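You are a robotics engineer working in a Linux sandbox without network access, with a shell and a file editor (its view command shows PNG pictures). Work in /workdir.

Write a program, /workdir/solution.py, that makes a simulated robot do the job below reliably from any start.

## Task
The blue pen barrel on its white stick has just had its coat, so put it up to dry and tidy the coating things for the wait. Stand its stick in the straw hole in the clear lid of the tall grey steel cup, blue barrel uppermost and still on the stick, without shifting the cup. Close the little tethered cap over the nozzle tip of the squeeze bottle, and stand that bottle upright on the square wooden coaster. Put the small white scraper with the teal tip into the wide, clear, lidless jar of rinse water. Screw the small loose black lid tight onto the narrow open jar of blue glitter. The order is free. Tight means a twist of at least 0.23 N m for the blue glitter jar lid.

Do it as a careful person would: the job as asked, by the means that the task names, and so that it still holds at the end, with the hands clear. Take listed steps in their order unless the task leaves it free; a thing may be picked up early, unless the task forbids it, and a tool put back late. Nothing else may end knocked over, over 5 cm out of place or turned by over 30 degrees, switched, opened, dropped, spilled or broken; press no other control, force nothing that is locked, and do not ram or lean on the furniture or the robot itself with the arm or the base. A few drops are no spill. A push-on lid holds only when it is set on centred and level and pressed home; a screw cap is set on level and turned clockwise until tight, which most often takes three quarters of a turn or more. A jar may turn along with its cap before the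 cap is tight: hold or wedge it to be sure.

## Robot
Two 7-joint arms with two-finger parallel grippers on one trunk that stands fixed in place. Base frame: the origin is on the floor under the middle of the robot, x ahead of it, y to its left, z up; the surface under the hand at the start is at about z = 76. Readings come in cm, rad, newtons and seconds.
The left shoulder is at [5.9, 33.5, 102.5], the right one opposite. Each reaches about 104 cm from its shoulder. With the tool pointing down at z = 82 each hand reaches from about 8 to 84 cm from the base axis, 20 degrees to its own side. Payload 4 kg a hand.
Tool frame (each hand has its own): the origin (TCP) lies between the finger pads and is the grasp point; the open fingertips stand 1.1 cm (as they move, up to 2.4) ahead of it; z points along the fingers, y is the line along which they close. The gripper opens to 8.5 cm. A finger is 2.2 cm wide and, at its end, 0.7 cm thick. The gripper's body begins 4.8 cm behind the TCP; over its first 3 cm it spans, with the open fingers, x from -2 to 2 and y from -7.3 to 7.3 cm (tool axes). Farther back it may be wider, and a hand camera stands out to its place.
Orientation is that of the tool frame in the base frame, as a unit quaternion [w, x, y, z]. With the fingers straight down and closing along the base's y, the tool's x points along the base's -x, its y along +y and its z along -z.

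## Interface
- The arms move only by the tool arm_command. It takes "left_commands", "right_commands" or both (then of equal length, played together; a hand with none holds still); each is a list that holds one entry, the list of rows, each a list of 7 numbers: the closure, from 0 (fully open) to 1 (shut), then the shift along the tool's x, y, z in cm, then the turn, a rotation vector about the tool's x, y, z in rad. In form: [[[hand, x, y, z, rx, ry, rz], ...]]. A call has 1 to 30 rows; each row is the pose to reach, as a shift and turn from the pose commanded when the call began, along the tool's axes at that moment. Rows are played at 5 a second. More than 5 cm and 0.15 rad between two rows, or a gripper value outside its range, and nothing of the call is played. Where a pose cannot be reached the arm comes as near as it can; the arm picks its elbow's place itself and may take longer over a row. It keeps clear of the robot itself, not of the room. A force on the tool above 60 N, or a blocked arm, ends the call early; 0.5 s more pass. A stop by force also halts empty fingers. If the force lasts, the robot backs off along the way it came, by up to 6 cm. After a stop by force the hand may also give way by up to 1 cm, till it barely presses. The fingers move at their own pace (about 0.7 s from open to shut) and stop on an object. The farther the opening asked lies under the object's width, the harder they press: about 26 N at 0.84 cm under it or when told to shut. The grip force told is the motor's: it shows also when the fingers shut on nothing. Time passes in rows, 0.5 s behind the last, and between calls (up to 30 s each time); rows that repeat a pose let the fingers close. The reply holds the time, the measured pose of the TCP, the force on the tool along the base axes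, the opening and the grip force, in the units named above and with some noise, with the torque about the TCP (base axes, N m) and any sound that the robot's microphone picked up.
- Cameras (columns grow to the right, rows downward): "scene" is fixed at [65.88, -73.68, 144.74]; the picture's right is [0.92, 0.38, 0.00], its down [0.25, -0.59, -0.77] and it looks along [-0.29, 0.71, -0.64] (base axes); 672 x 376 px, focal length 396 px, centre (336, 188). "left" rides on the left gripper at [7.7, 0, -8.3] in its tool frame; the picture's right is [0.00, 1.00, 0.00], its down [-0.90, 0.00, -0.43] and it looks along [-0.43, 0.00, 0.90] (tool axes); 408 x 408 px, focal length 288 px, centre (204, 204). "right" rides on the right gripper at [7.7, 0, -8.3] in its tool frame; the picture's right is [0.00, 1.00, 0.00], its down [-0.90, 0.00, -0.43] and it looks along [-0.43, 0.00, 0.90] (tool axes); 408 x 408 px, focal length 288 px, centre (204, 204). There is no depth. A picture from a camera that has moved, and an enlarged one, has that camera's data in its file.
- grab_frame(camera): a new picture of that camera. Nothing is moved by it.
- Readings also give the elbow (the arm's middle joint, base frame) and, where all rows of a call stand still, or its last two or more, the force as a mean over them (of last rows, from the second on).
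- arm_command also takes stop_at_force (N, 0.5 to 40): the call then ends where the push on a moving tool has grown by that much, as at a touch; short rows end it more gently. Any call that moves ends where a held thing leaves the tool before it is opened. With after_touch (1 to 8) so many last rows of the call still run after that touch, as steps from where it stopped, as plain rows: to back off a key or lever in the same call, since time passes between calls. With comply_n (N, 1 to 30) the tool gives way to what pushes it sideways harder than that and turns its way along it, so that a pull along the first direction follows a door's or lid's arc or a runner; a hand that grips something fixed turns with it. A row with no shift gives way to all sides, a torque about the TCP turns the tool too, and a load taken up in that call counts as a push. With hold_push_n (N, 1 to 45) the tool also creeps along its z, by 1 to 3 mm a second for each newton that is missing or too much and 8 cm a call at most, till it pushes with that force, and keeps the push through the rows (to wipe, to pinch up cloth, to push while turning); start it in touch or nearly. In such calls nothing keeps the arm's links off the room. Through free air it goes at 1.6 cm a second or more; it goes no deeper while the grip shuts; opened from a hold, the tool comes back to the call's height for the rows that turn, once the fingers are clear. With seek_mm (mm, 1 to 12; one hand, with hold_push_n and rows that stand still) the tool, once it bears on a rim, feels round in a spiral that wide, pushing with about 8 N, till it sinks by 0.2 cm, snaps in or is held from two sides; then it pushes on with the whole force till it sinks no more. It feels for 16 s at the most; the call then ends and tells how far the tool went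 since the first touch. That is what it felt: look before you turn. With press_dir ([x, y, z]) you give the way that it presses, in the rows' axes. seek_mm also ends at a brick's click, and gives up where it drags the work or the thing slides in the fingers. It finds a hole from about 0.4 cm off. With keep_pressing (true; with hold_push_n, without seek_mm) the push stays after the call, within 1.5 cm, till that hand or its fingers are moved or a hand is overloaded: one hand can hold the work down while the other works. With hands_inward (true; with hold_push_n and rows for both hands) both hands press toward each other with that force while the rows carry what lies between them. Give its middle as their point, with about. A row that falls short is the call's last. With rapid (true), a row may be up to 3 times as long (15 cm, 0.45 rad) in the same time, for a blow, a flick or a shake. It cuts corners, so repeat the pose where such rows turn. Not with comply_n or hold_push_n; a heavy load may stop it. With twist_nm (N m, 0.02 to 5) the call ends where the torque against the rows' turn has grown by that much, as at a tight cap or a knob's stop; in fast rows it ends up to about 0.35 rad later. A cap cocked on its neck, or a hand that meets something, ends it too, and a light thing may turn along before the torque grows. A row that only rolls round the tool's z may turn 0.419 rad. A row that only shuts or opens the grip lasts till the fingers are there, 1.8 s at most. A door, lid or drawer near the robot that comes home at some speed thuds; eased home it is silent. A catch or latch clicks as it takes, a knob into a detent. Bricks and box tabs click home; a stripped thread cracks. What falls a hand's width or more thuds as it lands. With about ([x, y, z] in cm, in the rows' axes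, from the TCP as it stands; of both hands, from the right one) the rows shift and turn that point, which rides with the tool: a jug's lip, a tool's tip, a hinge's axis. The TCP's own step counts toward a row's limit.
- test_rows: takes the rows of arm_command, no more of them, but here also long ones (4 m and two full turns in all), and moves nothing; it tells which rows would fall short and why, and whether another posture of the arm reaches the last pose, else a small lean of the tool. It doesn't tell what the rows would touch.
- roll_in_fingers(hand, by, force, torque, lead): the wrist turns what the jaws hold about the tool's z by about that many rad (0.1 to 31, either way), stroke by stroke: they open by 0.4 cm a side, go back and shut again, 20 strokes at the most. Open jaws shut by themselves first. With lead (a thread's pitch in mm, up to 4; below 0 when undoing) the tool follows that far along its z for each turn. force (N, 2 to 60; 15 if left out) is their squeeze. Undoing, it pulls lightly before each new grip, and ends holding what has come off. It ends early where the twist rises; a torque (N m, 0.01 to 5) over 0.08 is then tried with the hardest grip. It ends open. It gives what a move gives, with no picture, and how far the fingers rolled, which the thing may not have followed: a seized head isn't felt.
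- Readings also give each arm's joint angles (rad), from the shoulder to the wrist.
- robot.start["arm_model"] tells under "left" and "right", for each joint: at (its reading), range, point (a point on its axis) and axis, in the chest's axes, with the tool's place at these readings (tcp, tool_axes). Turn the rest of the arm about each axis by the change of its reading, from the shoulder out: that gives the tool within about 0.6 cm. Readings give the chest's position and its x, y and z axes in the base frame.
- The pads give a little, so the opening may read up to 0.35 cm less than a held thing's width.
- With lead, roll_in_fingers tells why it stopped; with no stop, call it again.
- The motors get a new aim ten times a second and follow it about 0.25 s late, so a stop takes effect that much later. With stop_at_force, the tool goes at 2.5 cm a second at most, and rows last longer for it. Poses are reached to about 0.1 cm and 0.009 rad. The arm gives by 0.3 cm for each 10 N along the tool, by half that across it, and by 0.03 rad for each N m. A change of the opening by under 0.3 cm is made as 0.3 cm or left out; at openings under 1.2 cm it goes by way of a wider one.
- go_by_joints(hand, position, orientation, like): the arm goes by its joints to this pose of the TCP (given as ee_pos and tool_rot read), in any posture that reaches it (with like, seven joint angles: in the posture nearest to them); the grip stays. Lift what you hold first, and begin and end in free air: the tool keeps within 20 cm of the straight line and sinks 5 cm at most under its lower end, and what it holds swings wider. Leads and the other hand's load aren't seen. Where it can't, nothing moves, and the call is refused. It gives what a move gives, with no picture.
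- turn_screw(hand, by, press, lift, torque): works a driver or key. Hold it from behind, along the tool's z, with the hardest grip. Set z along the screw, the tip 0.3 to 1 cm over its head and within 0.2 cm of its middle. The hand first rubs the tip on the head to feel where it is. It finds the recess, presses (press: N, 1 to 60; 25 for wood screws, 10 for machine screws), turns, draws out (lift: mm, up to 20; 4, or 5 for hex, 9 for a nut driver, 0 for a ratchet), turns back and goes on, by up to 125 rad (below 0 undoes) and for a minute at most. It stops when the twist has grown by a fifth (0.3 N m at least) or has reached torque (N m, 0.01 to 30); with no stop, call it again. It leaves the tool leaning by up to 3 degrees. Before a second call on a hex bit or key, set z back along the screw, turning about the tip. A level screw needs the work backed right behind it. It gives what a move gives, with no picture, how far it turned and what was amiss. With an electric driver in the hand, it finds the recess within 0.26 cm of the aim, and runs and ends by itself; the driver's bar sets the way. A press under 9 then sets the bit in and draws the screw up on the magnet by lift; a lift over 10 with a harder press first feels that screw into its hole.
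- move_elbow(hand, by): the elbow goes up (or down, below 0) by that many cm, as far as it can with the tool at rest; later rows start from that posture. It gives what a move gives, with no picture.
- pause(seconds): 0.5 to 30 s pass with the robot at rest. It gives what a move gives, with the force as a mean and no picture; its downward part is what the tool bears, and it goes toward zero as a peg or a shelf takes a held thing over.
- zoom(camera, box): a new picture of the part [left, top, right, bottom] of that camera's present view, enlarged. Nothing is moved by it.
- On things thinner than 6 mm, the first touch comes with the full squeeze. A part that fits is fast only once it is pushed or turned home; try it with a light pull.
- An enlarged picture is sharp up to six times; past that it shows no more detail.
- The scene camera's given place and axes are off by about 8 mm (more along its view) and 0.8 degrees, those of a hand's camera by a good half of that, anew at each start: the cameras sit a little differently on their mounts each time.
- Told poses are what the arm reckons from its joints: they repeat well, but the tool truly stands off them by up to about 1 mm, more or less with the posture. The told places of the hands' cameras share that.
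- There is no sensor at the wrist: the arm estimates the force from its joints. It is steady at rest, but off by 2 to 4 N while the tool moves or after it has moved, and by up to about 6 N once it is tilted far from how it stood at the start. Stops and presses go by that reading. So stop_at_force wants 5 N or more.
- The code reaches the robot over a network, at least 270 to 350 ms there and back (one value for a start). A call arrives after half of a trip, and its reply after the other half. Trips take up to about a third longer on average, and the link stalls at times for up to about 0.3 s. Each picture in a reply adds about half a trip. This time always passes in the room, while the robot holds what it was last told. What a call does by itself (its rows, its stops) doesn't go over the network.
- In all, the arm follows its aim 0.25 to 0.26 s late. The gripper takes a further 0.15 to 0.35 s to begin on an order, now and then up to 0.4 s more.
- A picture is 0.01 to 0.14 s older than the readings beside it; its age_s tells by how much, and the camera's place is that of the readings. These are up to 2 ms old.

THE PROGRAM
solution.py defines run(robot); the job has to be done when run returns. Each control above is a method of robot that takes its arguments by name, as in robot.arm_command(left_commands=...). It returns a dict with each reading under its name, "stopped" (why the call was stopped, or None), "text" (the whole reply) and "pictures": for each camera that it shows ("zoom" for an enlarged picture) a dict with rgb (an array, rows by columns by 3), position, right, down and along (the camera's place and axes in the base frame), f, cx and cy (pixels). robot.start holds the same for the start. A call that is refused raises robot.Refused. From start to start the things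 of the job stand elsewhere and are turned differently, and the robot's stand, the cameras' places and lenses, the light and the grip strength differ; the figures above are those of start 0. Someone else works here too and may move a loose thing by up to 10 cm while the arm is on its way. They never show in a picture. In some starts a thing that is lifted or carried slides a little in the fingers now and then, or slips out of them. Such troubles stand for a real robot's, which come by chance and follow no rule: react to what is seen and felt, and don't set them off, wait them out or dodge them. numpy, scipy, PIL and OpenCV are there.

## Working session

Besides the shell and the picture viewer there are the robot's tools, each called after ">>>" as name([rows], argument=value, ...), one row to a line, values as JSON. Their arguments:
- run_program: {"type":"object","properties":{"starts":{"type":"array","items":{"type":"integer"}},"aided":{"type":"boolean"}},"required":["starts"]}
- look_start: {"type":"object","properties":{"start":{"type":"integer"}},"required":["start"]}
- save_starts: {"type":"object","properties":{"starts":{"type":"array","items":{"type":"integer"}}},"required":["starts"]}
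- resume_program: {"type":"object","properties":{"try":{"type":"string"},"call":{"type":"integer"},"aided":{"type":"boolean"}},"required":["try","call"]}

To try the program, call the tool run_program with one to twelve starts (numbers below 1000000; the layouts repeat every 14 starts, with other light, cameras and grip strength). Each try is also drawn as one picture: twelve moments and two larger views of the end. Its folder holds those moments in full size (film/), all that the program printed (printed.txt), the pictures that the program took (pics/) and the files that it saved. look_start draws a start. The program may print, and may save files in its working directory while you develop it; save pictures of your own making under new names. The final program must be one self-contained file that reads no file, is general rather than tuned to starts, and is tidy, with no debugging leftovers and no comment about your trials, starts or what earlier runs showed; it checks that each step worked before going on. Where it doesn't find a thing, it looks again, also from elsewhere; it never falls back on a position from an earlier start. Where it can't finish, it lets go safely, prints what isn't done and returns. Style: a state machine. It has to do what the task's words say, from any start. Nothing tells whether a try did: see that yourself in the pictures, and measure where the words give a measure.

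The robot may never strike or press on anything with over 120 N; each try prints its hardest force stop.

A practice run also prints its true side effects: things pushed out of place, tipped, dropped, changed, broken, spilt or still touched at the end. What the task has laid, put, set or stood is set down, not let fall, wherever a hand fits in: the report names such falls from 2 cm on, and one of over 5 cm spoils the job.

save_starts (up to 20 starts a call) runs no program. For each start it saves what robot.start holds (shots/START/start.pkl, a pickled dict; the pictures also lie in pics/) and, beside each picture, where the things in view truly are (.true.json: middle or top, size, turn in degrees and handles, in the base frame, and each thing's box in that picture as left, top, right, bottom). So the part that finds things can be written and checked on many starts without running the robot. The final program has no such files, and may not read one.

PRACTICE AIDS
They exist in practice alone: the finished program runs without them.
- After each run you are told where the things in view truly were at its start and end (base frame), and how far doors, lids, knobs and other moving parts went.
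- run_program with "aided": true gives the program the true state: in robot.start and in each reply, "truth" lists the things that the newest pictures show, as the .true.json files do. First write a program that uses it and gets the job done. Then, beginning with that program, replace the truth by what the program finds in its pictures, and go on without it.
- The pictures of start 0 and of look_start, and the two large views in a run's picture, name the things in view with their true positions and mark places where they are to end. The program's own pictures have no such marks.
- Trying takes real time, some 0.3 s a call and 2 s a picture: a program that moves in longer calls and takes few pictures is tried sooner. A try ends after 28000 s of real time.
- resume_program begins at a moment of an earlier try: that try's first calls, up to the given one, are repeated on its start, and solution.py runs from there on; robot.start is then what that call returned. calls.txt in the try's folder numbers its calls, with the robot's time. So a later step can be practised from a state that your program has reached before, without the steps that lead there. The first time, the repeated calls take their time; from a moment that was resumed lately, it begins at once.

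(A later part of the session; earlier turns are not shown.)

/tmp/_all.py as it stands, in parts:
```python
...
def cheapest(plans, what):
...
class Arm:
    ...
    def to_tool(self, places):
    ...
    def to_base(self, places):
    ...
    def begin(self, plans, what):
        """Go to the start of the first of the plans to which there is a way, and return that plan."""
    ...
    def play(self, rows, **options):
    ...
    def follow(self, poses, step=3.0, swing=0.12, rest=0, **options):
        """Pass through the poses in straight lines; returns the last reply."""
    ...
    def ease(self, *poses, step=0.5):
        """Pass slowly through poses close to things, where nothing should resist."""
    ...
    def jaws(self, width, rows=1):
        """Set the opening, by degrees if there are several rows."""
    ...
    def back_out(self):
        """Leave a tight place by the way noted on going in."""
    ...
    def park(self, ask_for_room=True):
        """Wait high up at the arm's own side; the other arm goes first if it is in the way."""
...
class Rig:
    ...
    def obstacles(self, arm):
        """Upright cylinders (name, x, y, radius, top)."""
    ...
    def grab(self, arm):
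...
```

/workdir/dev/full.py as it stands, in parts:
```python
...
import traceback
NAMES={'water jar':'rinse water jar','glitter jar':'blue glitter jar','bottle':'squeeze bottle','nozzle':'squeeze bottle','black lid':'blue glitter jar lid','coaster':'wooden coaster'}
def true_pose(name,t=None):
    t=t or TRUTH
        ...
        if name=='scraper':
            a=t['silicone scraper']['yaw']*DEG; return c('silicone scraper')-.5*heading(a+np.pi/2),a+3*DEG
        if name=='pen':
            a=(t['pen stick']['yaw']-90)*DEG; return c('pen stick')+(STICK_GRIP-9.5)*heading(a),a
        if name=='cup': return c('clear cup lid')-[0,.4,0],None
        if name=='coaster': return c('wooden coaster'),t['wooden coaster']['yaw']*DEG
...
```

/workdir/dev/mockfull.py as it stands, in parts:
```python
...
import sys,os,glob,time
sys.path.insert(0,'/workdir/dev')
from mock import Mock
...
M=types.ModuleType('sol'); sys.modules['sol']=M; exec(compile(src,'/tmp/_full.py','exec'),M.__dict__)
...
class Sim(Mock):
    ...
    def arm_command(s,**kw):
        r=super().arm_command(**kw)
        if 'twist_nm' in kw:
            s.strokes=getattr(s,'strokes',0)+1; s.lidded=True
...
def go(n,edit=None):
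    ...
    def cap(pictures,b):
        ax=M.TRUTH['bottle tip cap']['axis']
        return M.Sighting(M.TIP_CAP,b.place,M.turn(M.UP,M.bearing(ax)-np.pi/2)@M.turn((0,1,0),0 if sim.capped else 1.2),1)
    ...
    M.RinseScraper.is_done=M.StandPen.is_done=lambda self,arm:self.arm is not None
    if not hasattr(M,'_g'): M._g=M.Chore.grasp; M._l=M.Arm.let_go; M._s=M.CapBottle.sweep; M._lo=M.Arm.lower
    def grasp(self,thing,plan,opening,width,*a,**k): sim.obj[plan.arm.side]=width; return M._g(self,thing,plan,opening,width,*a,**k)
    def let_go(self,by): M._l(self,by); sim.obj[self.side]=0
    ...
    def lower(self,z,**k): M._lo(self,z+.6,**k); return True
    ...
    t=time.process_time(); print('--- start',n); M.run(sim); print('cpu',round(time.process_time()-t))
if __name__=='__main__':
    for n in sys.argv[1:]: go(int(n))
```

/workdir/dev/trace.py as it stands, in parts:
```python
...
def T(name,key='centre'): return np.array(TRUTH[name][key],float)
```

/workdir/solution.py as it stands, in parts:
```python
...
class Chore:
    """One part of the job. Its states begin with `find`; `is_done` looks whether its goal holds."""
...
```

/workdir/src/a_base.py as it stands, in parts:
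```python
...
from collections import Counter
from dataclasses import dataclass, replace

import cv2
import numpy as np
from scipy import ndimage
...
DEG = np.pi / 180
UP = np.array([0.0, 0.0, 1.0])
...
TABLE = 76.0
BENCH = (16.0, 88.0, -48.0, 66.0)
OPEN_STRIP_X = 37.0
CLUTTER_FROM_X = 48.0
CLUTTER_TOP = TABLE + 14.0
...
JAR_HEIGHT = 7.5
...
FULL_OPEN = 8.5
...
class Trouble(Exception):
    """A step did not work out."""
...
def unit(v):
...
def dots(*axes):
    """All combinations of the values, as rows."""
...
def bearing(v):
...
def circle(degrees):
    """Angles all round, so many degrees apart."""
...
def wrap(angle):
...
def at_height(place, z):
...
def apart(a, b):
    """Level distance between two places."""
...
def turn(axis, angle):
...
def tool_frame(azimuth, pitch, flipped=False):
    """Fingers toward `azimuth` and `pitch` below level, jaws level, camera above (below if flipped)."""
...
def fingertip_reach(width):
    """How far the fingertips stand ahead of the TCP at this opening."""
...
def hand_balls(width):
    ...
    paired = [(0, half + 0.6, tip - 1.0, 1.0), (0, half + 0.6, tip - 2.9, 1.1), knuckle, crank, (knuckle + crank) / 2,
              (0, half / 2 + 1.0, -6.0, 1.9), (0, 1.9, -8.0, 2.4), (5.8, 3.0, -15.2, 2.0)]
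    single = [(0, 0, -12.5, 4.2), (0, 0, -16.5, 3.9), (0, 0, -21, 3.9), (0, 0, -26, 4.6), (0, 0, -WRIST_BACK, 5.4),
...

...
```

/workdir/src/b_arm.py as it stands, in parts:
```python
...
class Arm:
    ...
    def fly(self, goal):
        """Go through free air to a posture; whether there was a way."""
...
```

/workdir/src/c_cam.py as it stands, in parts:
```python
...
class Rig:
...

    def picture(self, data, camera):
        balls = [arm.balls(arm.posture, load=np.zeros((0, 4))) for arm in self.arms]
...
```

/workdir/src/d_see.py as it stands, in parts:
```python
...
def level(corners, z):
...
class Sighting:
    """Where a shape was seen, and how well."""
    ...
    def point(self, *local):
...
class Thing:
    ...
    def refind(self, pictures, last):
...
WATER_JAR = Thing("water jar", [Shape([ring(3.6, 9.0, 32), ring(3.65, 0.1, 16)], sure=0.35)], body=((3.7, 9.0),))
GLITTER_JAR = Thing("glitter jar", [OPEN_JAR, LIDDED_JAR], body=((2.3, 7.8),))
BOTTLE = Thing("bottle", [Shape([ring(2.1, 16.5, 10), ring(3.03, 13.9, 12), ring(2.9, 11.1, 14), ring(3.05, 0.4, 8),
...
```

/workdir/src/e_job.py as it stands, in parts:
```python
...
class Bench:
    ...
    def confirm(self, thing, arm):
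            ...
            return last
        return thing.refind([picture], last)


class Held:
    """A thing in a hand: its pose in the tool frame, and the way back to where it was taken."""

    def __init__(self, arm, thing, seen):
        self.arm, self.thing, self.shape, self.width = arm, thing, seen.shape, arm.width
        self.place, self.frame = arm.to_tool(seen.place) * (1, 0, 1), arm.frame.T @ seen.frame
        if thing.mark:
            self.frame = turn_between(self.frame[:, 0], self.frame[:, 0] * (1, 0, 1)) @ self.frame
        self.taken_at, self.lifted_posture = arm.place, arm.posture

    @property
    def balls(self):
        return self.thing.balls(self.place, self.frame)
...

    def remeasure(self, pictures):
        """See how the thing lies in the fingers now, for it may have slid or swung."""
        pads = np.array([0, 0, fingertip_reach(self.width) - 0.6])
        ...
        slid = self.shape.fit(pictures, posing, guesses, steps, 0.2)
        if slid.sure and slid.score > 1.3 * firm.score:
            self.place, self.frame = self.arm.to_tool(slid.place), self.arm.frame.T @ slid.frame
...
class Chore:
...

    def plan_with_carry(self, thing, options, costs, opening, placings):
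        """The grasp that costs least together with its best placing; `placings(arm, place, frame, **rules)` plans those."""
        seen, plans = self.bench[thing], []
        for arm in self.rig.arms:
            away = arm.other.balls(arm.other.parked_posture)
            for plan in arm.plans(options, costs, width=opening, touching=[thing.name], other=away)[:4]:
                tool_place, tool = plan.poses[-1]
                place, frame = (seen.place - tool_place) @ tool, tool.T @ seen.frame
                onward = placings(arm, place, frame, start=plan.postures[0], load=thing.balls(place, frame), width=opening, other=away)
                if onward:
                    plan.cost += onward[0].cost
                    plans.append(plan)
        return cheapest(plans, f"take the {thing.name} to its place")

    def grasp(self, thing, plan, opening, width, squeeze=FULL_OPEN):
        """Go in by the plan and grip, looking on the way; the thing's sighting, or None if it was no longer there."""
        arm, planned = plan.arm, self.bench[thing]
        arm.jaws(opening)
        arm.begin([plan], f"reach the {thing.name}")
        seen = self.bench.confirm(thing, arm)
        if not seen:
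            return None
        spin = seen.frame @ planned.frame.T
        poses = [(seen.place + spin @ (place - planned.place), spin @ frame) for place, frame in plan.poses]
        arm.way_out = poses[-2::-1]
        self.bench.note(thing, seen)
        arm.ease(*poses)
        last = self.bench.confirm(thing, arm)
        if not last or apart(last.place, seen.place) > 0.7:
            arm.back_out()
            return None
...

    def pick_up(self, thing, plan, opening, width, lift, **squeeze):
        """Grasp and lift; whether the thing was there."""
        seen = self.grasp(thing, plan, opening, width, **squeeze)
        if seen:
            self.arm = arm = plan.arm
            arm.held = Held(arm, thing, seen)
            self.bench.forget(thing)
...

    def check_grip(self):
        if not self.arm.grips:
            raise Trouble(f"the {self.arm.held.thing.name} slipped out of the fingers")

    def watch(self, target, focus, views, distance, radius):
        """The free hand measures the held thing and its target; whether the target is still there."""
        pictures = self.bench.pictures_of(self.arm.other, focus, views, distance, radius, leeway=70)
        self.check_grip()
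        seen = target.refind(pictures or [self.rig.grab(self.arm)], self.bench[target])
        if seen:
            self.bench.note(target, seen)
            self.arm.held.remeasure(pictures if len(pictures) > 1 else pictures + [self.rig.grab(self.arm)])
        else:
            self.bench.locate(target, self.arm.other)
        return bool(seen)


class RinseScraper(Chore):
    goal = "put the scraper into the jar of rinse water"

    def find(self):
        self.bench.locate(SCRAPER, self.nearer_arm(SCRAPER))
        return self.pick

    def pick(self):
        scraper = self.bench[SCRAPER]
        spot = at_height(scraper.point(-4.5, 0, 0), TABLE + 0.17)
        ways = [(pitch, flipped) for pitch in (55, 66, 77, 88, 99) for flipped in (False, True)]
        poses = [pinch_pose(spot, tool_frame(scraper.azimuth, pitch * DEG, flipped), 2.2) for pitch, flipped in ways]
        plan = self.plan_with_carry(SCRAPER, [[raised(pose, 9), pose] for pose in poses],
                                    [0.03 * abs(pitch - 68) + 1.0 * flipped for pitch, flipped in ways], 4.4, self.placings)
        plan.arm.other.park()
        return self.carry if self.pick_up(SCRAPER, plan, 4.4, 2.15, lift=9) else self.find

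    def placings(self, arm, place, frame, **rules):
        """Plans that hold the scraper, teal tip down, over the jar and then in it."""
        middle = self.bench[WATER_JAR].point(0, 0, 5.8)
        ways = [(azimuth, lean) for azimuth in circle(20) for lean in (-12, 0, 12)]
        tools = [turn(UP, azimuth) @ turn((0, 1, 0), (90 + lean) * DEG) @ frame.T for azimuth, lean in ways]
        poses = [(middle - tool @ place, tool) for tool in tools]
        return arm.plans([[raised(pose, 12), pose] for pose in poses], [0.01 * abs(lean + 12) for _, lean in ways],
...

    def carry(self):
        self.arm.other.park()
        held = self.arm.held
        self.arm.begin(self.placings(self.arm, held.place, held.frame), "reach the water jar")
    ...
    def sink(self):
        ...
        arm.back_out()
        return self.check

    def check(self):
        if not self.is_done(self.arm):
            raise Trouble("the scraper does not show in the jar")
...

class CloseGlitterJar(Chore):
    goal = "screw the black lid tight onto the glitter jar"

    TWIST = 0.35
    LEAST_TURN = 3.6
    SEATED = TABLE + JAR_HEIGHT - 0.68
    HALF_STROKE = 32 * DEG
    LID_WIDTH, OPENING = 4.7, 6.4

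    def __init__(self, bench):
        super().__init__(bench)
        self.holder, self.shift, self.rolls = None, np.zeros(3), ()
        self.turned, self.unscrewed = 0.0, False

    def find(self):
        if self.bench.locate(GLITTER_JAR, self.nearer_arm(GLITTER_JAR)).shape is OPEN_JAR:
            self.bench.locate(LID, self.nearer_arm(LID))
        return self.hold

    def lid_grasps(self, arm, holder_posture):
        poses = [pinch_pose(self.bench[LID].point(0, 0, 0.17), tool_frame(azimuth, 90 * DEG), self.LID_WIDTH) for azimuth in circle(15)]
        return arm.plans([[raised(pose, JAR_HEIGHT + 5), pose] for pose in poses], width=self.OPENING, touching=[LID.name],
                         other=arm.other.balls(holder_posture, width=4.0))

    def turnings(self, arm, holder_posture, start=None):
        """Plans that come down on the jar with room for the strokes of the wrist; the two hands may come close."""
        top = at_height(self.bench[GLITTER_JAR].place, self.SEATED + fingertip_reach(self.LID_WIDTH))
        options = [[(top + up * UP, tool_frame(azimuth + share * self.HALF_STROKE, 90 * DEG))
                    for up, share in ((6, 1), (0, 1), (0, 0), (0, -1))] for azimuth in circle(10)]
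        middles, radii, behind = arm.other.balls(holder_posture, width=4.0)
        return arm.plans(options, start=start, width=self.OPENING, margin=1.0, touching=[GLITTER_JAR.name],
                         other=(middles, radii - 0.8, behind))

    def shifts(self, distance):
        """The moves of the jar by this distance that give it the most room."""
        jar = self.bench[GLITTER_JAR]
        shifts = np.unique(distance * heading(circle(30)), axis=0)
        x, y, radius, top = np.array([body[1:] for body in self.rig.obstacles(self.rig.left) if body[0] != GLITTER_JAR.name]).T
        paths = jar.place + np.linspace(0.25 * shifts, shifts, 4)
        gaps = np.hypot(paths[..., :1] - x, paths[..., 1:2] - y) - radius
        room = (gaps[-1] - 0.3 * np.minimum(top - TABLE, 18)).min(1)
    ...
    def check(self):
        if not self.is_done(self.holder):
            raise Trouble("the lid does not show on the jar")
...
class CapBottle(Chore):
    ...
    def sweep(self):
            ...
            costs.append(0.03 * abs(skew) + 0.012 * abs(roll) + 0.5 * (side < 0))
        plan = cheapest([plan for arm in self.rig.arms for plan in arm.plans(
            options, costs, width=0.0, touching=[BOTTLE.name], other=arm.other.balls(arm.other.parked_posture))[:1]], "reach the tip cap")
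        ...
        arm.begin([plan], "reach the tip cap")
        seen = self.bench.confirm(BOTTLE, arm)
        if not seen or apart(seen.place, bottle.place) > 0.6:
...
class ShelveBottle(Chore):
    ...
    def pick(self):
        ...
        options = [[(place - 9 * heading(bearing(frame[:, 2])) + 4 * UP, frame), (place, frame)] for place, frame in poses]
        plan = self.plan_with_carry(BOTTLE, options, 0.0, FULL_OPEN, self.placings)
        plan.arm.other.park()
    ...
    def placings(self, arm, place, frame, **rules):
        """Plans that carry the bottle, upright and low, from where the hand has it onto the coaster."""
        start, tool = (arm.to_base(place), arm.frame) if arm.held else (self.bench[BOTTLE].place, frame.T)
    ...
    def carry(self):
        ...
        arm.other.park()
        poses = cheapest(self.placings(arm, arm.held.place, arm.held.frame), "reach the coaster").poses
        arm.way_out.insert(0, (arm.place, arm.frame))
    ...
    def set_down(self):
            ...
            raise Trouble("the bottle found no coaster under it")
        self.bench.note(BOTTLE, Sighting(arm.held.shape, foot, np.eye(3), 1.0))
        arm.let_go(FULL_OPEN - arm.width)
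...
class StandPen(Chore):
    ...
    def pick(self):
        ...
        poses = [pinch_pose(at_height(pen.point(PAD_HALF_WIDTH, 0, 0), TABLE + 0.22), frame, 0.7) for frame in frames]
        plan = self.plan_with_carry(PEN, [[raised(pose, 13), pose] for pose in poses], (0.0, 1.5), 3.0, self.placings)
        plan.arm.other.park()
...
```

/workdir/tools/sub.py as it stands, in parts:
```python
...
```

```bash
cd /workdir && cp -r src /tmp/src_bak1 && python3 - <<'E'
import sys; sys.path.insert(0,'tools')
from sub import *
A='src/a_base.py'; E='src/e_job.py'; D='src/d_see.py'
sub(A,"from dataclasses import dataclass, replace\n","from dataclasses import dataclass\nfrom functools import partial\nfrom itertools import islice, product\n")
sub(A,"OPEN_STRIP_X = 37.0\n","OPEN_STRIP = (30.0, 43.0, -27.0, 28.0)\n")
sub(A,"(0, half / 2 + 1.0, -6.0, 1.9), (0, 1.9, -8.0, 2.4)","(0, half + 0.3, tip - 5.3, 1.9), (0, half / 2 + 1.0, -6.0, 1.9), (0, 1.9, -8.0, 2.4)")

sub(E,'''        return thing.refind([picture], last)

''','''        return thing.refind([picture], last)

    def open_places(self, thing, radius):
        """Roomy places to which a thing of this radius can be drawn in a straight line, the best first."""
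        start = self[thing].place
        places = dots(np.arange(*OPEN_STRIP[:2], 4), np.arange(*OPEN_STRIP[2:], 4.5), start[2])
        x, y, radii, top = np.array([body[1:] for body in self.rig.obstacles(self.rig.left) if body[0] != thing.name]).T
        paths, lengths = np.linspace(start, places, 16), np.linalg.norm(places - start, axis=1)
        gaps = np.hypot(paths[..., :1] - x, paths[..., 1:2] - y) - radii
        free = (gaps > np.minimum(radius + 0.8, gaps[0] - 0.05)).all((0, 2)) & (lengths > 4)
        room = (gaps[-1] - 0.4 * np.minimum(top - TABLE, 18)).min(1)
        costs = 0.1 * lengths + 0.1 * np.abs(places[:, 1]) - np.minimum(room, 9)
        return [places[i] for i in np.argsort(costs) if free[i]][:8]

''')
sub(E,'''    def remeasure(self, pictures):
        """See how the thing lies in the fingers now, for it may have slid or swung."""''','''    def remeasure(self, pictures, gain):
        """See whether the thing has slid or swung in the fingers: then that fits the pictures better by `gain`."""''')
sub(E,"slid.score > 1.3 * firm.score","slid.score > gain * firm.score")
between(E,"    def plan_with_carry(","    def grasp(",'''    def plan_with_carry(self, thing, options, costs, opening, placings):
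        """The grasps after which one of the `placings(arm, place, frame, **rules)` can follow, with its cost added."""
        seen = self.bench[thing]

        def workable(arm):
            scene = dict(width=opening, other=arm.other.balls(arm.other.parked_posture))
            for plan in arm.plans(options, costs, touching=[thing.name], **scene)[:40]:
                tool_place, tool = plan.poses[-1]
                place, frame = (seen.place - tool_place) @ tool, tool.T @ seen.frame
                for onward in placings(arm, place, frame, start=plan.postures[0], load=thing.balls(place, frame), **scene)[:1]:
                    plan.cost += onward.cost
                    yield plan

        return [plan for arm in self.rig.arms for plan in islice(workable(arm), 4)]

    def glides(self, thing, goals, swings, lift, arm, place, frame, **rules):
        """Plans that carry a thing low over the bench straight to one of the goals, turning it by one of the swings."""
        if arm.held:
            start, tool = arm.to_base(place), arm.frame
        else:
            start, tool = self.bench[thing].point(0, 0, lift), self.bench[thing].frame @ frame.T
        options, costs, shares = [], [], np.linspace(0, 1, 7)
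        for (rank, goal), swing in product(enumerate(goals), np.multiply(swings, DEG)):
            spots, tools = np.linspace(start, at_height(goal, start[2]), 7), [turn(UP, share * swing) @ tool for share in shares]
            poses = [(spot - turned @ place, turned) for spot, turned in zip(spots, tools)]
            options.append(poses + [raised(poses[-1], 1, back=9)])
            costs.append(0.4 * rank + 0.5 * abs(swing))
        return arm.plans(options, costs, tries=1, touching=[thing.name], **rules)

''')
sub(E,"apart(last.place, seen.place) > 0.7","apart(last.place, seen.place) > 1.5")
between(E,"    def check_grip(","class RinseScraper",'''    def check_grip(self):
        if not self.arm.grips:
            raise Trouble(f"the {self.arm.held.thing.name} slipped out of the fingers")

    def leave(self, opening):
        """Let go of the held thing where it stands and draw the hand back."""
        arm, held = self.arm, self.arm.held
        self.bench.note(held.thing, Sighting(held.shape, arm.to_base(held.place), held.righted(2, UP), 1.0))
        arm.let_go(opening - arm.width)
        arm.way_out = [raised((arm.place, arm.frame), 1, back=9)]
        arm.back_out()

    def shunt(self, thing, grasps, width, goals, swings=(0,)):
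        """Move a thing, just clear of the bench, to the first of the goals that can be reached."""
        opening, height = width + 1.8, self.bench[thing].place[2]
        glides = partial(self.glides, thing, goals, swings, 0.6)
        plans = goals and self.plan_with_carry(thing, [[raised(pose, 4, back=6), pose] for pose in grasps], 0.0, opening, glides)
        plan = cheapest(plans, f"move the {thing.name}")
        plan.arm.other.park()
        if self.pick_up(thing, plan, opening, width, lift=0.6):
            arm = self.arm
            arm.way_out = [(arm.place, arm.frame)]
            arm.ease(*cheapest(glides(arm, arm.held.place, arm.held.frame, margin=0.0), f"move the {thing.name}").poses[1:-1])
            self.check_grip()
            arm.lower(arm.held.taken_at[2])
            self.leave(opening)
            self.bench[thing].place[2] = height

    def watch(self, target, focus, views, distance, radius):
        """The free hand measures the held thing and its target; whether the target is still there."""
        pictures = self.bench.pictures_of(self.arm.other, focus, views, distance, radius, leeway=70)
        self.check_grip()
        seen = target.refind(pictures or [self.rig.grab(self.arm)], self.bench[target])
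        if not seen:
            self.bench.locate(target, self.arm.other)
            return False
        self.bench.note(target, seen)
        if len(pictures) > 1:
            self.arm.held.remeasure(pictures, gain=1.0)
        else:
            self.arm.held.remeasure(pictures + [self.rig.grab(self.arm)], gain=1.3)
        return True


''')
between(E,"        plan = self.plan_with_carry(SCRAPER","    def placings(self, arm, place, frame, **rules):\n        \"\"\"Plans that hold the scraper",'''        plans = self.plan_with_carry(SCRAPER, [[raised(pose, 9), pose] for pose in poses],
                                     [0.03 * abs(pitch - 68) + 1.0 * flipped for pitch, flipped in ways], 4.4, self.placings)
        if not plans:
            return self.draw_out
        plan = cheapest(plans, "take the scraper")
        plan.arm.other.park()
        return self.carry if self.pick_up(SCRAPER, plan, 4.4, 2.15, lift=9) else self.find

    def draw_out(self):
        """The end of the handle is hemmed in: take the scraper by its middle and lay it in the open."""
        scraper = self.bench[SCRAPER]
        grasps = [pinch_pose(at_height(scraper.point(along, 0, 0), TABLE + 0.17), tool_frame(scraper.azimuth, pitch * DEG, flipped), 2.2)
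                  for along, pitch, flipped in product((-3, 1), (50, 70, 90, 110, 130), (False, True))]
        self.shunt(SCRAPER, grasps, 2.3, self.bench.open_places(SCRAPER, 5.5), swings=(-30, 30, -70, 70))
        return self.find

''')
between(E,"class CloseGlitterJar","    def check(self):\n        if not self.is_done(self.holder)",'''class CloseGlitterJar(Chore):
    goal = "screw the black lid tight onto the glitter jar"

    TWIST = 0.35
    LEAST_TURN = 3.6
    SEATED = TABLE + JAR_HEIGHT - 0.68
    HALF_STROKE = 32 * DEG
    JAR_WIDTH, LID_WIDTH, PICKING_WIDTH, STROKING_WIDTH = 4.0, 4.7, 6.6, 6.0
    TIPS_OVER_RIM = 0.25

    def __init__(self, bench):
        super().__init__(bench)
        self.holder, self.home, self.rolls = None, None, ()
        self.turned, self.unscrewed, self.tight = 0.0, False, False

    def find(self):
        if self.bench.locate(GLITTER_JAR, self.nearer_arm(GLITTER_JAR)).shape is OPEN_JAR:
            self.bench.locate(LID, self.nearer_arm(LID))
        return self.return_jar if self.tight else self.hold

    @property
    def top(self):
        """The place of the TCP that turns the lid."""
        return at_height(self.bench[GLITTER_JAR].place, self.SEATED + self.TIPS_OVER_RIM + fingertip_reach(self.LID_WIDTH))

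    def lid_grasps(self, arm, holder_posture):
        spot = self.bench[LID].point(0, 0, self.TIPS_OVER_RIM)
        poses = [pinch_pose(spot, tool_frame(azimuth, 90 * DEG), self.LID_WIDTH) for azimuth in circle(15)]
        return arm.plans([[raised(pose, JAR_HEIGHT + 5), pose] for pose in poses], width=self.PICKING_WIDTH, touching=[LID.name],
                         other=arm.other.balls(holder_posture, width=self.JAR_WIDTH))

    def turnings(self, arm, holder_posture, start=None, margin=1.0):
        """Plans that come down on the jar with room for the strokes of the wrist; the two hands may come close."""
        options = [[(self.top + up * UP, tool_frame(azimuth + share * self.HALF_STROKE, 90 * DEG))
                    for up, share in ((6, 1), (0, 1), (0, 0), (0, -1))] for azimuth in circle(10)]
        middles, radii, behind = arm.other.balls(holder_posture, width=self.JAR_WIDTH)
        return arm.plans(options, start=start, width=self.STROKING_WIDTH, margin=margin, touching=[GLITTER_JAR.name],
                         other=(middles, radii - 0.8, behind))

    def holding_cost(self, grip):
        """The cost of a grip on the jar with that of the other hand's work beside it; inf if that can't be done."""
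        cost = grip.cost
        for planner in [self.turnings] + [self.lid_grasps] * (self.bench[GLITTER_JAR].shape is OPEN_JAR):
            if np.isfinite(cost):
                cost += min((plan.cost for plan in planner(grip.arm.other, grip.postures[-1])), default=np.inf)
        return cost

    def hold(self):
        """One hand grips the jar low down from the side."""
        jar = self.bench[GLITTER_JAR]
        ways = [(azimuth, *way) for azimuth in circle(10)
                for way in ((17, False, 4.0), (21, False, 3.7), (26, False, 3.2), (36, True, 3.0), (42, True, 2.1))]
        poses = [raised((jar.point(0, 0, z), tool_frame(azimuth, pitch * DEG, flipped)), 0, back=1.0) for azimuth, pitch, flipped, z in ways]
        grips = [grip for arm in self.rig.arms for grip in arm.plans(
            [[raised(pose, 10, back=2), pose] for pose in poses], [0.06 * way[1] for way in ways], width=5.6,
            touching=[GLITTER_JAR.name], other=arm.other.balls(arm.other.parked_posture))[:14]]
        for grip in grips:
            grip.cost = self.holding_cost(grip)
        if not any(np.isfinite(grip.cost) for grip in grips):
            return self.draw_out
        grip = cheapest(grips, "hold the glitter jar")
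        grip.arm.other.park()
        seen = self.grasp(GLITTER_JAR, grip, 5.6, self.JAR_WIDTH)
        if not seen:
            return self.find
        self.holder, self.arm = grip.arm, grip.arm.other
        seen.place = self.holder.to_base(self.holder.to_tool((seen.place + jar.place) / 2) * (1, 0, 1))
        return self.pick if seen.shape is OPEN_JAR else self.carry

    def draw_out(self):
        """There is no room for both hands: bring the lid into the open if it is hemmed in, else the jar."""
        jar = self.bench[GLITTER_JAR]
        if jar.shape is OPEN_JAR and not any(self.lid_grasps(arm, arm.other.parked_posture) for arm in self.rig.arms):
            grasps = [pinch_pose(self.bench[LID].point(0, 0, self.TIPS_OVER_RIM), tool_frame(azimuth, pitch * DEG), self.LID_WIDTH)
                      for azimuth, pitch in product(circle(20), (50, 70))]
            self.shunt(LID, grasps, self.LID_WIDTH, self.bench.open_places(LID, 2.4))
        else:
            self.home = jar.place if self.home is None else self.home
            self.shunt_jar(self.bench.open_places(GLITTER_JAR, 2.4))
        return self.find

    def shunt_jar(self, goals):
        jar = self.bench[GLITTER_JAR]
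        grasps = [raised((jar.point(0, 0, JAR_HEIGHT - 0.6), tool_frame(azimuth, pitch * DEG)), 0, back=0.6)
                  for azimuth, pitch in product(circle(20), (30, 50, 70, 90, 110, 130))]
        self.shunt(GLITTER_JAR, grasps, self.JAR_WIDTH if jar.shape is OPEN_JAR else self.LID_WIDTH, goals)

    def pick(self):
        arm, holding = self.arm, self.holder.posture
        plans = self.lid_grasps(arm, holding)[:8]
        for plan in plans:
            plan.cost += min((onward.cost for onward in self.turnings(arm, holding, plan.postures[0])), default=99)
        if self.pick_up(LID, cheapest(plans, "take the lid"), self.PICKING_WIDTH, self.LID_WIDTH, JAR_HEIGHT + 5):
            return self.carry
        self.bench.locate(LID, arm)
        return self.pick

    def carry(self):
        arm = self.arm
        poses = arm.begin(self.turnings(arm, self.holder.posture, margin=0.6), "turn the lid").poses
        arm.way_out, self.rolls = poses[:1], (poses[1][1], poses[-1][1])
        return self.seat if arm.held else self.tighten

    def seat(self):
        """Set the lid on level; if it bears on the rim, feel round till it sinks over the neck."""
        arm, jar = self.arm, self.bench[GLITTER_JAR]
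        self.check_grip()
        pose = arm.held.tool_pose(at_height(jar.place, self.SEATED), arm.held.righted(2, UP))
        for reach in (7, 12):
            arm.ease(raised(pose, 2))
            arm.lower(pose[0][2] - 0.6, step=0.1)
            sunk = arm.place[2] < pose[0][2] + 0.3
            if not sunk:
                reply = arm.play([[arm.closure, 0, 0, 0, 0, 0, 0]] * 5, hold_push_n=8, seek_mm=reach)
                sunk = arm.place[2] < pose[0][2] + 0.3 or "sank" in (reply["stopped"] or "")
            self.check_grip()
            if sunk:
                jar.place = at_height(arm.to_base(arm.held.place), TABLE)
                arm.held, self.turned = None, 0.0
                return self.tighten
        raise Trouble("the lid does not go over the jar's neck")

    def stroke(self, start, end, **options):
        """Take a new grip on the lid at one roll of the wrist and turn to the other; whether the turn was stopped."""
        arm = self.arm
        arm.jaws(self.STROKING_WIDTH, rows=2)
        arm.ease((self.top, start))
        arm.jaws(0.0, rows=4)
        if abs(arm.width - self.LID_WIDTH) > 0.4:
            raise Trouble("the fingers missed the lid on the jar")
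        reply = arm.follow([(arm.place - 0.05 * UP, end)], swing=0.1, **options)
        self.turned += wrap(bearing(start[:, 0]) - bearing(arm.frame[:, 0]))
        return bool(reply["stopped"])

    def tighten(self):
        """Tight is when the twist stops three strokes running, the last of them at once."""
        stops = 0
        for _ in range(14):
            before = self.turned
            stops = stops + 1 if self.stroke(*self.rolls, twist_nm=self.TWIST) else 0
            if stops >= 3 and self.turned - before < 0.5:
                return self.release if self.turned > self.LEAST_TURN or self.unscrewed else self.unscrew
        raise Trouble("the lid does not get tight")

    def unscrew(self):
        """A lid that binds early is cocked; turned back and let go, it settles level."""
        self.unscrewed = True
        for _ in range(int(self.turned / (2 * self.HALF_STROKE)) + 2):
            self.stroke(*self.rolls[::-1])
        self.turned = 0.0
        return self.tighten

    def release(self):
        self.tight = True
        self.arm.let_go(self.STROKING_WIDTH - self.arm.width)
        self.arm.back_out()
        self.arm.park()
        self.holder.let_go(1.8)
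        self.holder.back_out()
        return self.return_jar

    def return_jar(self):
        if self.home is None or apart(self.bench[GLITTER_JAR].place, self.home) < 2.5:
            return self.check
        way = unit(self.bench[GLITTER_JAR].place - self.home)
        self.shunt_jar([self.home + short * way for short in (0.5, 2.0)])
        return self.find

''')
sub(E,"if not self.is_done(self.holder):","if not self.is_done(self.nearer_arm(GLITTER_JAR)):")
sub(E,"plan = self.plan_with_carry(BOTTLE, options, 0.0, FULL_OPEN, self.placings)",'plan = cheapest(self.plan_with_carry(BOTTLE, options, 0.0, FULL_OPEN, self.placings), "take the bottle")')
between(E,'''        """Plans that carry the bottle, upright and low''',"    def carry(self):\n        arm = self.arm\n        arm.other.park()",'''        return self.glides(BOTTLE, [self.bench[COASTER].place], (0, -20, 20, -40, 40), self.LIFT, arm, place, frame, **rules)

''')
sub(E,'self.placings(arm, arm.held.place, arm.held.frame), "reach the coaster"','self.placings(arm, arm.held.place, arm.held.frame, margin=0.0), "reach the coaster"')
between(E,"        self.bench.note(BOTTLE, Sighting(arm.held.shape","        return self.check",'''        self.leave(FULL_OPEN)
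        self.bench[BOTTLE].place = foot
''')
sub(E,"plan = self.plan_with_carry(PEN, [[raised(pose, 13), pose] for pose in poses], (0.0, 1.5), 3.0, self.placings)",'plan = cheapest(self.plan_with_carry(PEN, [[raised(pose, 13), pose] for pose in poses], (0.0, 1.5), 3.0, self.placings), "take the pen")')
sub(D,'[OPEN_JAR, LIDDED_JAR], body=((2.3, 7.8),))','[OPEN_JAR, LIDDED_JAR], body=((2.3, 7.8),), rod=(1.5 * UP, 6 * UP, 1.8))')
sub('dev/mockfull.py',"        r=super().arm_command(**kw)\n","        if 'twist_nm' in kw and getattr(s,'strokes',0)>4: kw={k:([v[0][:2]] if 'commands' in k else v) for k,v in kw.items()}\n        r=super().arm_command(**kw)\n")
E
(time python3 dev/mockfull.py 1 3) 2>&1 | tail -30 & (sleep 1; python3 dev/mockfull.py 6 13 2>&1 | tail -30); wait
```

```text
--- start 6
Done: put the scraper into the jar of rinse water
Done: screw the black lid tight onto the glitter jar
Done: close the tip cap of the squeeze bottle
Done: stand the squeeze bottle on the coaster
Done: stand the pen's stick in the straw hole of the cup
clock 495.5 calls 198 pics 46
cpu 10
--- start 13
Trouble in 'find' (screw the black lid tight onto the glitter jar): the black lid is not to be seen
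Done: put the scraper into the jar of rinse water
Done: screw the black lid tight onto the glitter jar
Done: close the tip cap of the squeeze bottle
Done: stand the squeeze bottle on the coaster
Done: stand the pen's stick in the straw hole of the cup
clock 544.8 calls 233 pics 59
cpu 13
--- start 1
Trouble in 'find' (screw the black lid tight onto the glitter jar): the black lid is not to be seen
Done: put the scraper into the jar of rinse water
Done: screw the black lid tight onto the glitter jar
Done: close the tip cap of the squeeze bottle
Done: stand the squeeze bottle on the coaster
Done: stand the pen's stick in the straw hole of the cup
clock 588.0 calls 240 pics 59
cpu 15
--- start 3
Trouble in 'hold' (screw the black lid tight onto the glitter jar): no way for the right arm to reach the glitter jar
Trouble in 'hold' (screw the black lid tight onto the glitter jar): no way for the right arm to reach the glitter jar
Trouble in 'find' (screw the black lid tight onto the glitter jar): the black lid is not to be seen
Done: put the scraper into the jar of rinse water
Done: screw the black lid tight onto the glitter jar
Done: close the tip cap of the squeeze bottle
Done: stand the squeeze bottle on the coaster
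Done: stand the pen's stick in the straw hole of the cup
clock 735.5 calls 319 pics 87
cpu 31

real	0m46.702s
user	0m46.258s
sys	0m0.211s
```

```bash
cd /workdir && python3 - <<'E'
import sys; sys.path.insert(0,'tools')
from sub import *
E='src/e_job.py'; B='src/b_arm.py'
sub(E,"                jar.place = at_height(arm.to_base(arm.held.place), TABLE)\n","                jar.place, jar.shape = at_height(arm.to_base(arm.held.place), TABLE), LIDDED_JAR\n")
between(E,"    def grasp(","        seen = self.bench.confirm(thing, arm)",'''    def approach(self, plans, opening, what):
        """Bring a hand, opened so far, to the start of the cheapest plan to which there is a way; returns that plan."""
        for plan in sorted(plans, key=lambda plan: plan.cost)[:8]:
            self.arm = arm = plan.arm
            if not arm.other.way_out:
                arm.other.park()
            arm.jaws(opening)
            if arm.fly(plan.postures[0]):
                return plan
        raise Trouble(f"no way to reach the {what}")

    def grasp(self, thing, plans, opening, width, squeeze=FULL_OPEN):
        """Go in by one of the plans and grip, looking on the way; the thing's sighting, or None if it was no longer there."""
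        plan = self.approach(plans, opening, thing.name)
        arm, planned = plan.arm, self.bench[thing]
''')
sub(E,'''    def pick_up(self, thing, plan, opening, width, lift, **squeeze):
        """Grasp and lift; whether the thing was there."""
        seen = self.grasp(thing, plan, opening, width, **squeeze)
        if seen:
            self.arm = arm = plan.arm
''','''    def pick_up(self, thing, plans, opening, width, lift, **squeeze):
        """Grasp and lift; whether the thing was there."""
        seen = self.grasp(thing, plans, opening, width, **squeeze)
        if seen:
            arm = self.arm
''')
sub(E,'''        plan = cheapest(plans, f"move the {thing.name}")
        plan.arm.other.park()
        if self.pick_up(thing, plan, opening''','''        if self.pick_up(thing, plans, opening''')
sub(E,'''        plan = cheapest(plans, "take the scraper")
        plan.arm.other.park()
        return self.carry if self.pick_up(SCRAPER, plan,''','''        return self.carry if self.pick_up(SCRAPER, plans,''')
between(E,"        if not any(np.isfinite(grip.cost)","        seen.place = self.holder",'''        grips = [grip for grip in grips if np.isfinite(grip.cost)]
        if not grips:
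            return self.draw_out
        seen = self.grasp(GLITTER_JAR, grips, 5.6, self.JAR_WIDTH)
        if not seen:
            return self.find
        self.holder, self.arm = self.arm, self.arm.other
''')
sub(E,'self.pick_up(LID, cheapest(plans, "take the lid"), ','self.pick_up(LID, plans, ')
between(E,"        plan = cheapest([plan for arm in self.rig.arms for plan in arm.plans(","        seen = self.bench.confirm(BOTTLE",'''        plan = self.approach(self.rig.plans(options, costs, 3, width=0.0, touching=[BOTTLE.name]), 0.0, "tip cap")
        arm = self.arm
''')
between(E,"        grips = [grip for arm in self.rig.arms for grip","        for grip in grips:",'''        grips = self.rig.plans([[raised(pose, 10, back=2), pose] for pose in poses], [0.06 * way[1] for way in ways], 14,
                               width=5.6, touching=[GLITTER_JAR.name])
''')
sub('src/c_cam.py',"    def picture(self, data, camera):",'''    def plans(self, options, costs, count, **rules):
        """So many of the cheapest plans of each arm, made as if the other were parked."""
        return [plan for arm in self.arms
                for plan in arm.plans(options, costs, other=arm.other.balls(arm.other.parked_posture), **rules)[:count]]

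    def picture(self, data, camera):''')
sub(E,'''        plan = cheapest(self.plan_with_carry(BOTTLE, options, 0.0, FULL_OPEN, self.placings), "take the bottle")
        plan.arm.other.park()
        return self.carry if self.pick_up(BOTTLE, plan,''','''        plans = self.plan_with_carry(BOTTLE, options, 0.0, FULL_OPEN, self.placings)
        return self.carry if self.pick_up(BOTTLE, plans,''')
sub(E,'''        plan = cheapest(self.plan_with_carry(PEN, [[raised(pose, 13), pose] for pose in poses], (0.0, 1.5), 3.0, self.placings), "take the pen")
        plan.arm.other.park()
        return self.carry if self.pick_up(PEN, plan,''','''        plans = self.plan_with_carry(PEN, [[raised(pose, 13), pose] for pose in poses], (0.0, 1.5), 3.0, self.placings)
        return self.carry if self.pick_up(PEN, plans,''')
E
cat > dev/mockrand.py <<'E'
"""Random layouts on the mock: mockrand.py first last"""
import sys,io,contextlib,os
sys.path.insert(0,'/workdir/dev')
import mockfull as F, numpy as np
def layout(k):
    rng=np.random.default_rng(k); out={}
    def edit(T):
        sh=np.array(T['clear cup lid']['centre'][:2])-(43,-9.6)
        T['blue glitter jar lid']['centre']=[44+sh[0],20+sh[1],76.6]
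        placed=[((43,-10),5.3),((44,20),2.4),((86.4,-14.7),8.5),((62,-23),2),((68,-18),2)]
        for name,box,r in (('squeeze bottle',(56,75,-11,15),3.2),('wooden coaster',(58,72,-6,15),7),('rinse water jar',(23,45,3,50),3.7),('blue glitter jar',(24,46,-16,33),2.2),('silicone scraper',(24,47,-16,20),5.2)):
            for _ in range(999):
                p=rng.uniform(box[::2],box[1::2])
                if all(np.linalg.norm(p-q)>r+s+1 for q,s in placed): break
            placed.append((p,r)); T[name]['centre']=[*np.round(p+sh,1),T[name]['centre'][2]]; out[name.split()[-2][:5]]=tuple(np.round(p+sh).astype(int).tolist())
        T['silicone scraper']['yaw']=out['yaw']=int(rng.uniform(-180,180)); a=rng.uniform(0,6.28); T['bottle tip cap']['axis']=[np.cos(a),np.sin(a),0]; out['sh']=sh.round().tolist()
    return edit,out
if __name__=='__main__':
  for k in (range(int(sys.argv[1]),int(sys.argv[2])) if len(sys.argv)==3 else [int(a) for a in sys.argv[1].split(',')]):
    edit,out=layout(k); s=io.StringIO(); F.M._LOG=open(f'/tmp/rand{k}.txt','w')
    with contextlib.redirect_stdout(s): F.go(k%14,edit)
    bad=[l[:30]+'..'+l.split('): ')[-1][:50] for l in s.getvalue().split('\n') if l.startswith(('Trouble','NOT'))]
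    tr=open(f'/tmp/rand{k}.txt').read(); d=(tr.count('Scraper.draw_out'),tr.count('Jar.draw_out'))
    print(k,'ok' if not bad else (out,len(bad),sorted(set(bad))),d if any(d) else '',flush=True,end='\n' if bad else '; ')
E
cat src/*.py dev/trace.py dev/full.py > solution.py; (python3 dev/mockrand.py 0 20 > /tmp/r1.txt 2>&1 &  python3 dev/mockrand.py 20 40 > /tmp/r2.txt 2>&1; wait); cat /tmp/r1.txt /tmp/r2.txt
```

```text
Traceback (most recent call last):
  File "/workdir/dev/mockrand.py", line 21, in <module>
    with contextlib.redirect_stdout(s): F.go(k%14,edit)
                                        ~~~~^^^^^^^^^^^
  File "/workdir/dev/mockfull.py", line 47, in go
    t=time.process_time(); print('--- start',n); M.run(sim); print('cpu',round(time.process_time()-t))
                                                 ~~~~~^^^^^
  File "/tmp/_full.py", line 1833, in run
    try: job.run()
         ~~~~~~~^^
  File "/tmp/_full.py", line 1684, in run
    state = state() or self.chore_done
            ~~~~~^^
  File "/tmp/_full.py", line 1809, in g
    try: return f(self,*a,**k)
                ~^^^^^^^^^^^^^
  File "/tmp/_full.py", line 1236, in pick
    return self.carry if self.pick_up(SCRAPER, plans, 4.4, 2.15, lift=9) else self.find
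                         ~~~~~~~~~~~~^^^^^^^^^^^^^^^^^^^^^^^^^^^^^^^^^^^
  File "/tmp/_full.py", line 1168, in pick_up
    seen = self.grasp(thing, plans, opening, width, **squeeze)
  File "/workdir/dev/mockfull.py", line 41, in grasp
    def grasp(self,thing,plan,opening,width,*a,**k): sim.obj[plan.arm.side]=width; return M._g(self,thing,plan,opening,width,*a,**k)
                                                             ^^^^^^^^
AttributeError: 'list' object has no attribute 'arm'
Traceback (most recent call last):
  File "/workdir/dev/mockrand.py", line 21, in <module>
    with contextlib.redirect_stdout(s): F.go(k%14,edit)
                                        ~~~~^^^^^^^^^^^
  File "/workdir/dev/mockfull.py", line 47, in go
    t=time.process_time(); print('--- start',n); M.run(sim); print('cpu',round(time.process_time()-t))
                                                 ~~~~~^^^^^
  File "/tmp/_full.py", line 1833, in run
    try: job.run()
         ~~~~~~~^^
  File "/tmp/_full.py", line 1684, in run
    state = state() or self.chore_done
            ~~~~~^^
  File "/tmp/_full.py", line 1809, in g
    try: return f(self,*a,**k)
                ~^^^^^^^^^^^^^
  File "/tmp/_full.py", line 1236, in pick
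    return self.carry if self.pick_up(SCRAPER, plans, 4.4, 2.15, lift=9) else self.find
                         ~~~~~~~~~~~~^^^^^^^^^^^^^^^^^^^^^^^^^^^^^^^^^^^
  File "/tmp/_full.py", line 1168, in pick_up
    seen = self.grasp(thing, plans, opening, width, **squeeze)
  File "/workdir/dev/mockfull.py", line 41, in grasp
    def grasp(self,thing,plan,opening,width,*a,**k): sim.obj[plan.arm.side]=width; return M._g(self,thing,plan,opening,width,*a,**k)
                                                             ^^^^^^^^
AttributeError: 'list' object has no attribute 'arm'
```

```bash
cd /workdir && python3 - <<'E'
import sys; sys.path.insert(0,'tools')
from sub import *
sub('dev/mockfull.py',"sim.obj[plan.arm.side]=width; return M._g(self,thing,plan,opening,width,*a,**k)","sim.next=width; return M._g(self,thing,plan,opening,width,*a,**k)\n    def approach(self,*a): p=M._a(self,*a); sim.obj[p.arm.side]=sim.next; sim.next=0; return p\n    M.Chore.approach=approach")
sub('dev/mockfull.py',"M._g=M.Chore.grasp;","M._g=M.Chore.grasp; M._a=M.Chore.approach;")
E
python3 dev/mockfull.py 3 && (nohup python3 dev/mockrand.py 0 40 > /tmp/r1.txt 2>&1 &) ; cat src/*.py dev/trace.py dev/full.py > solution.py
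```

```text
--- start 3
Done: put the scraper into the jar of rinse water
Done: screw the black lid tight onto the glitter jar
Done: close the tip cap of the squeeze bottle
Done: stand the squeeze bottle on the coaster
Done: stand the pen's stick in the straw hole of the cup
clock 522.0 calls 214 pics 50
cpu 16
```

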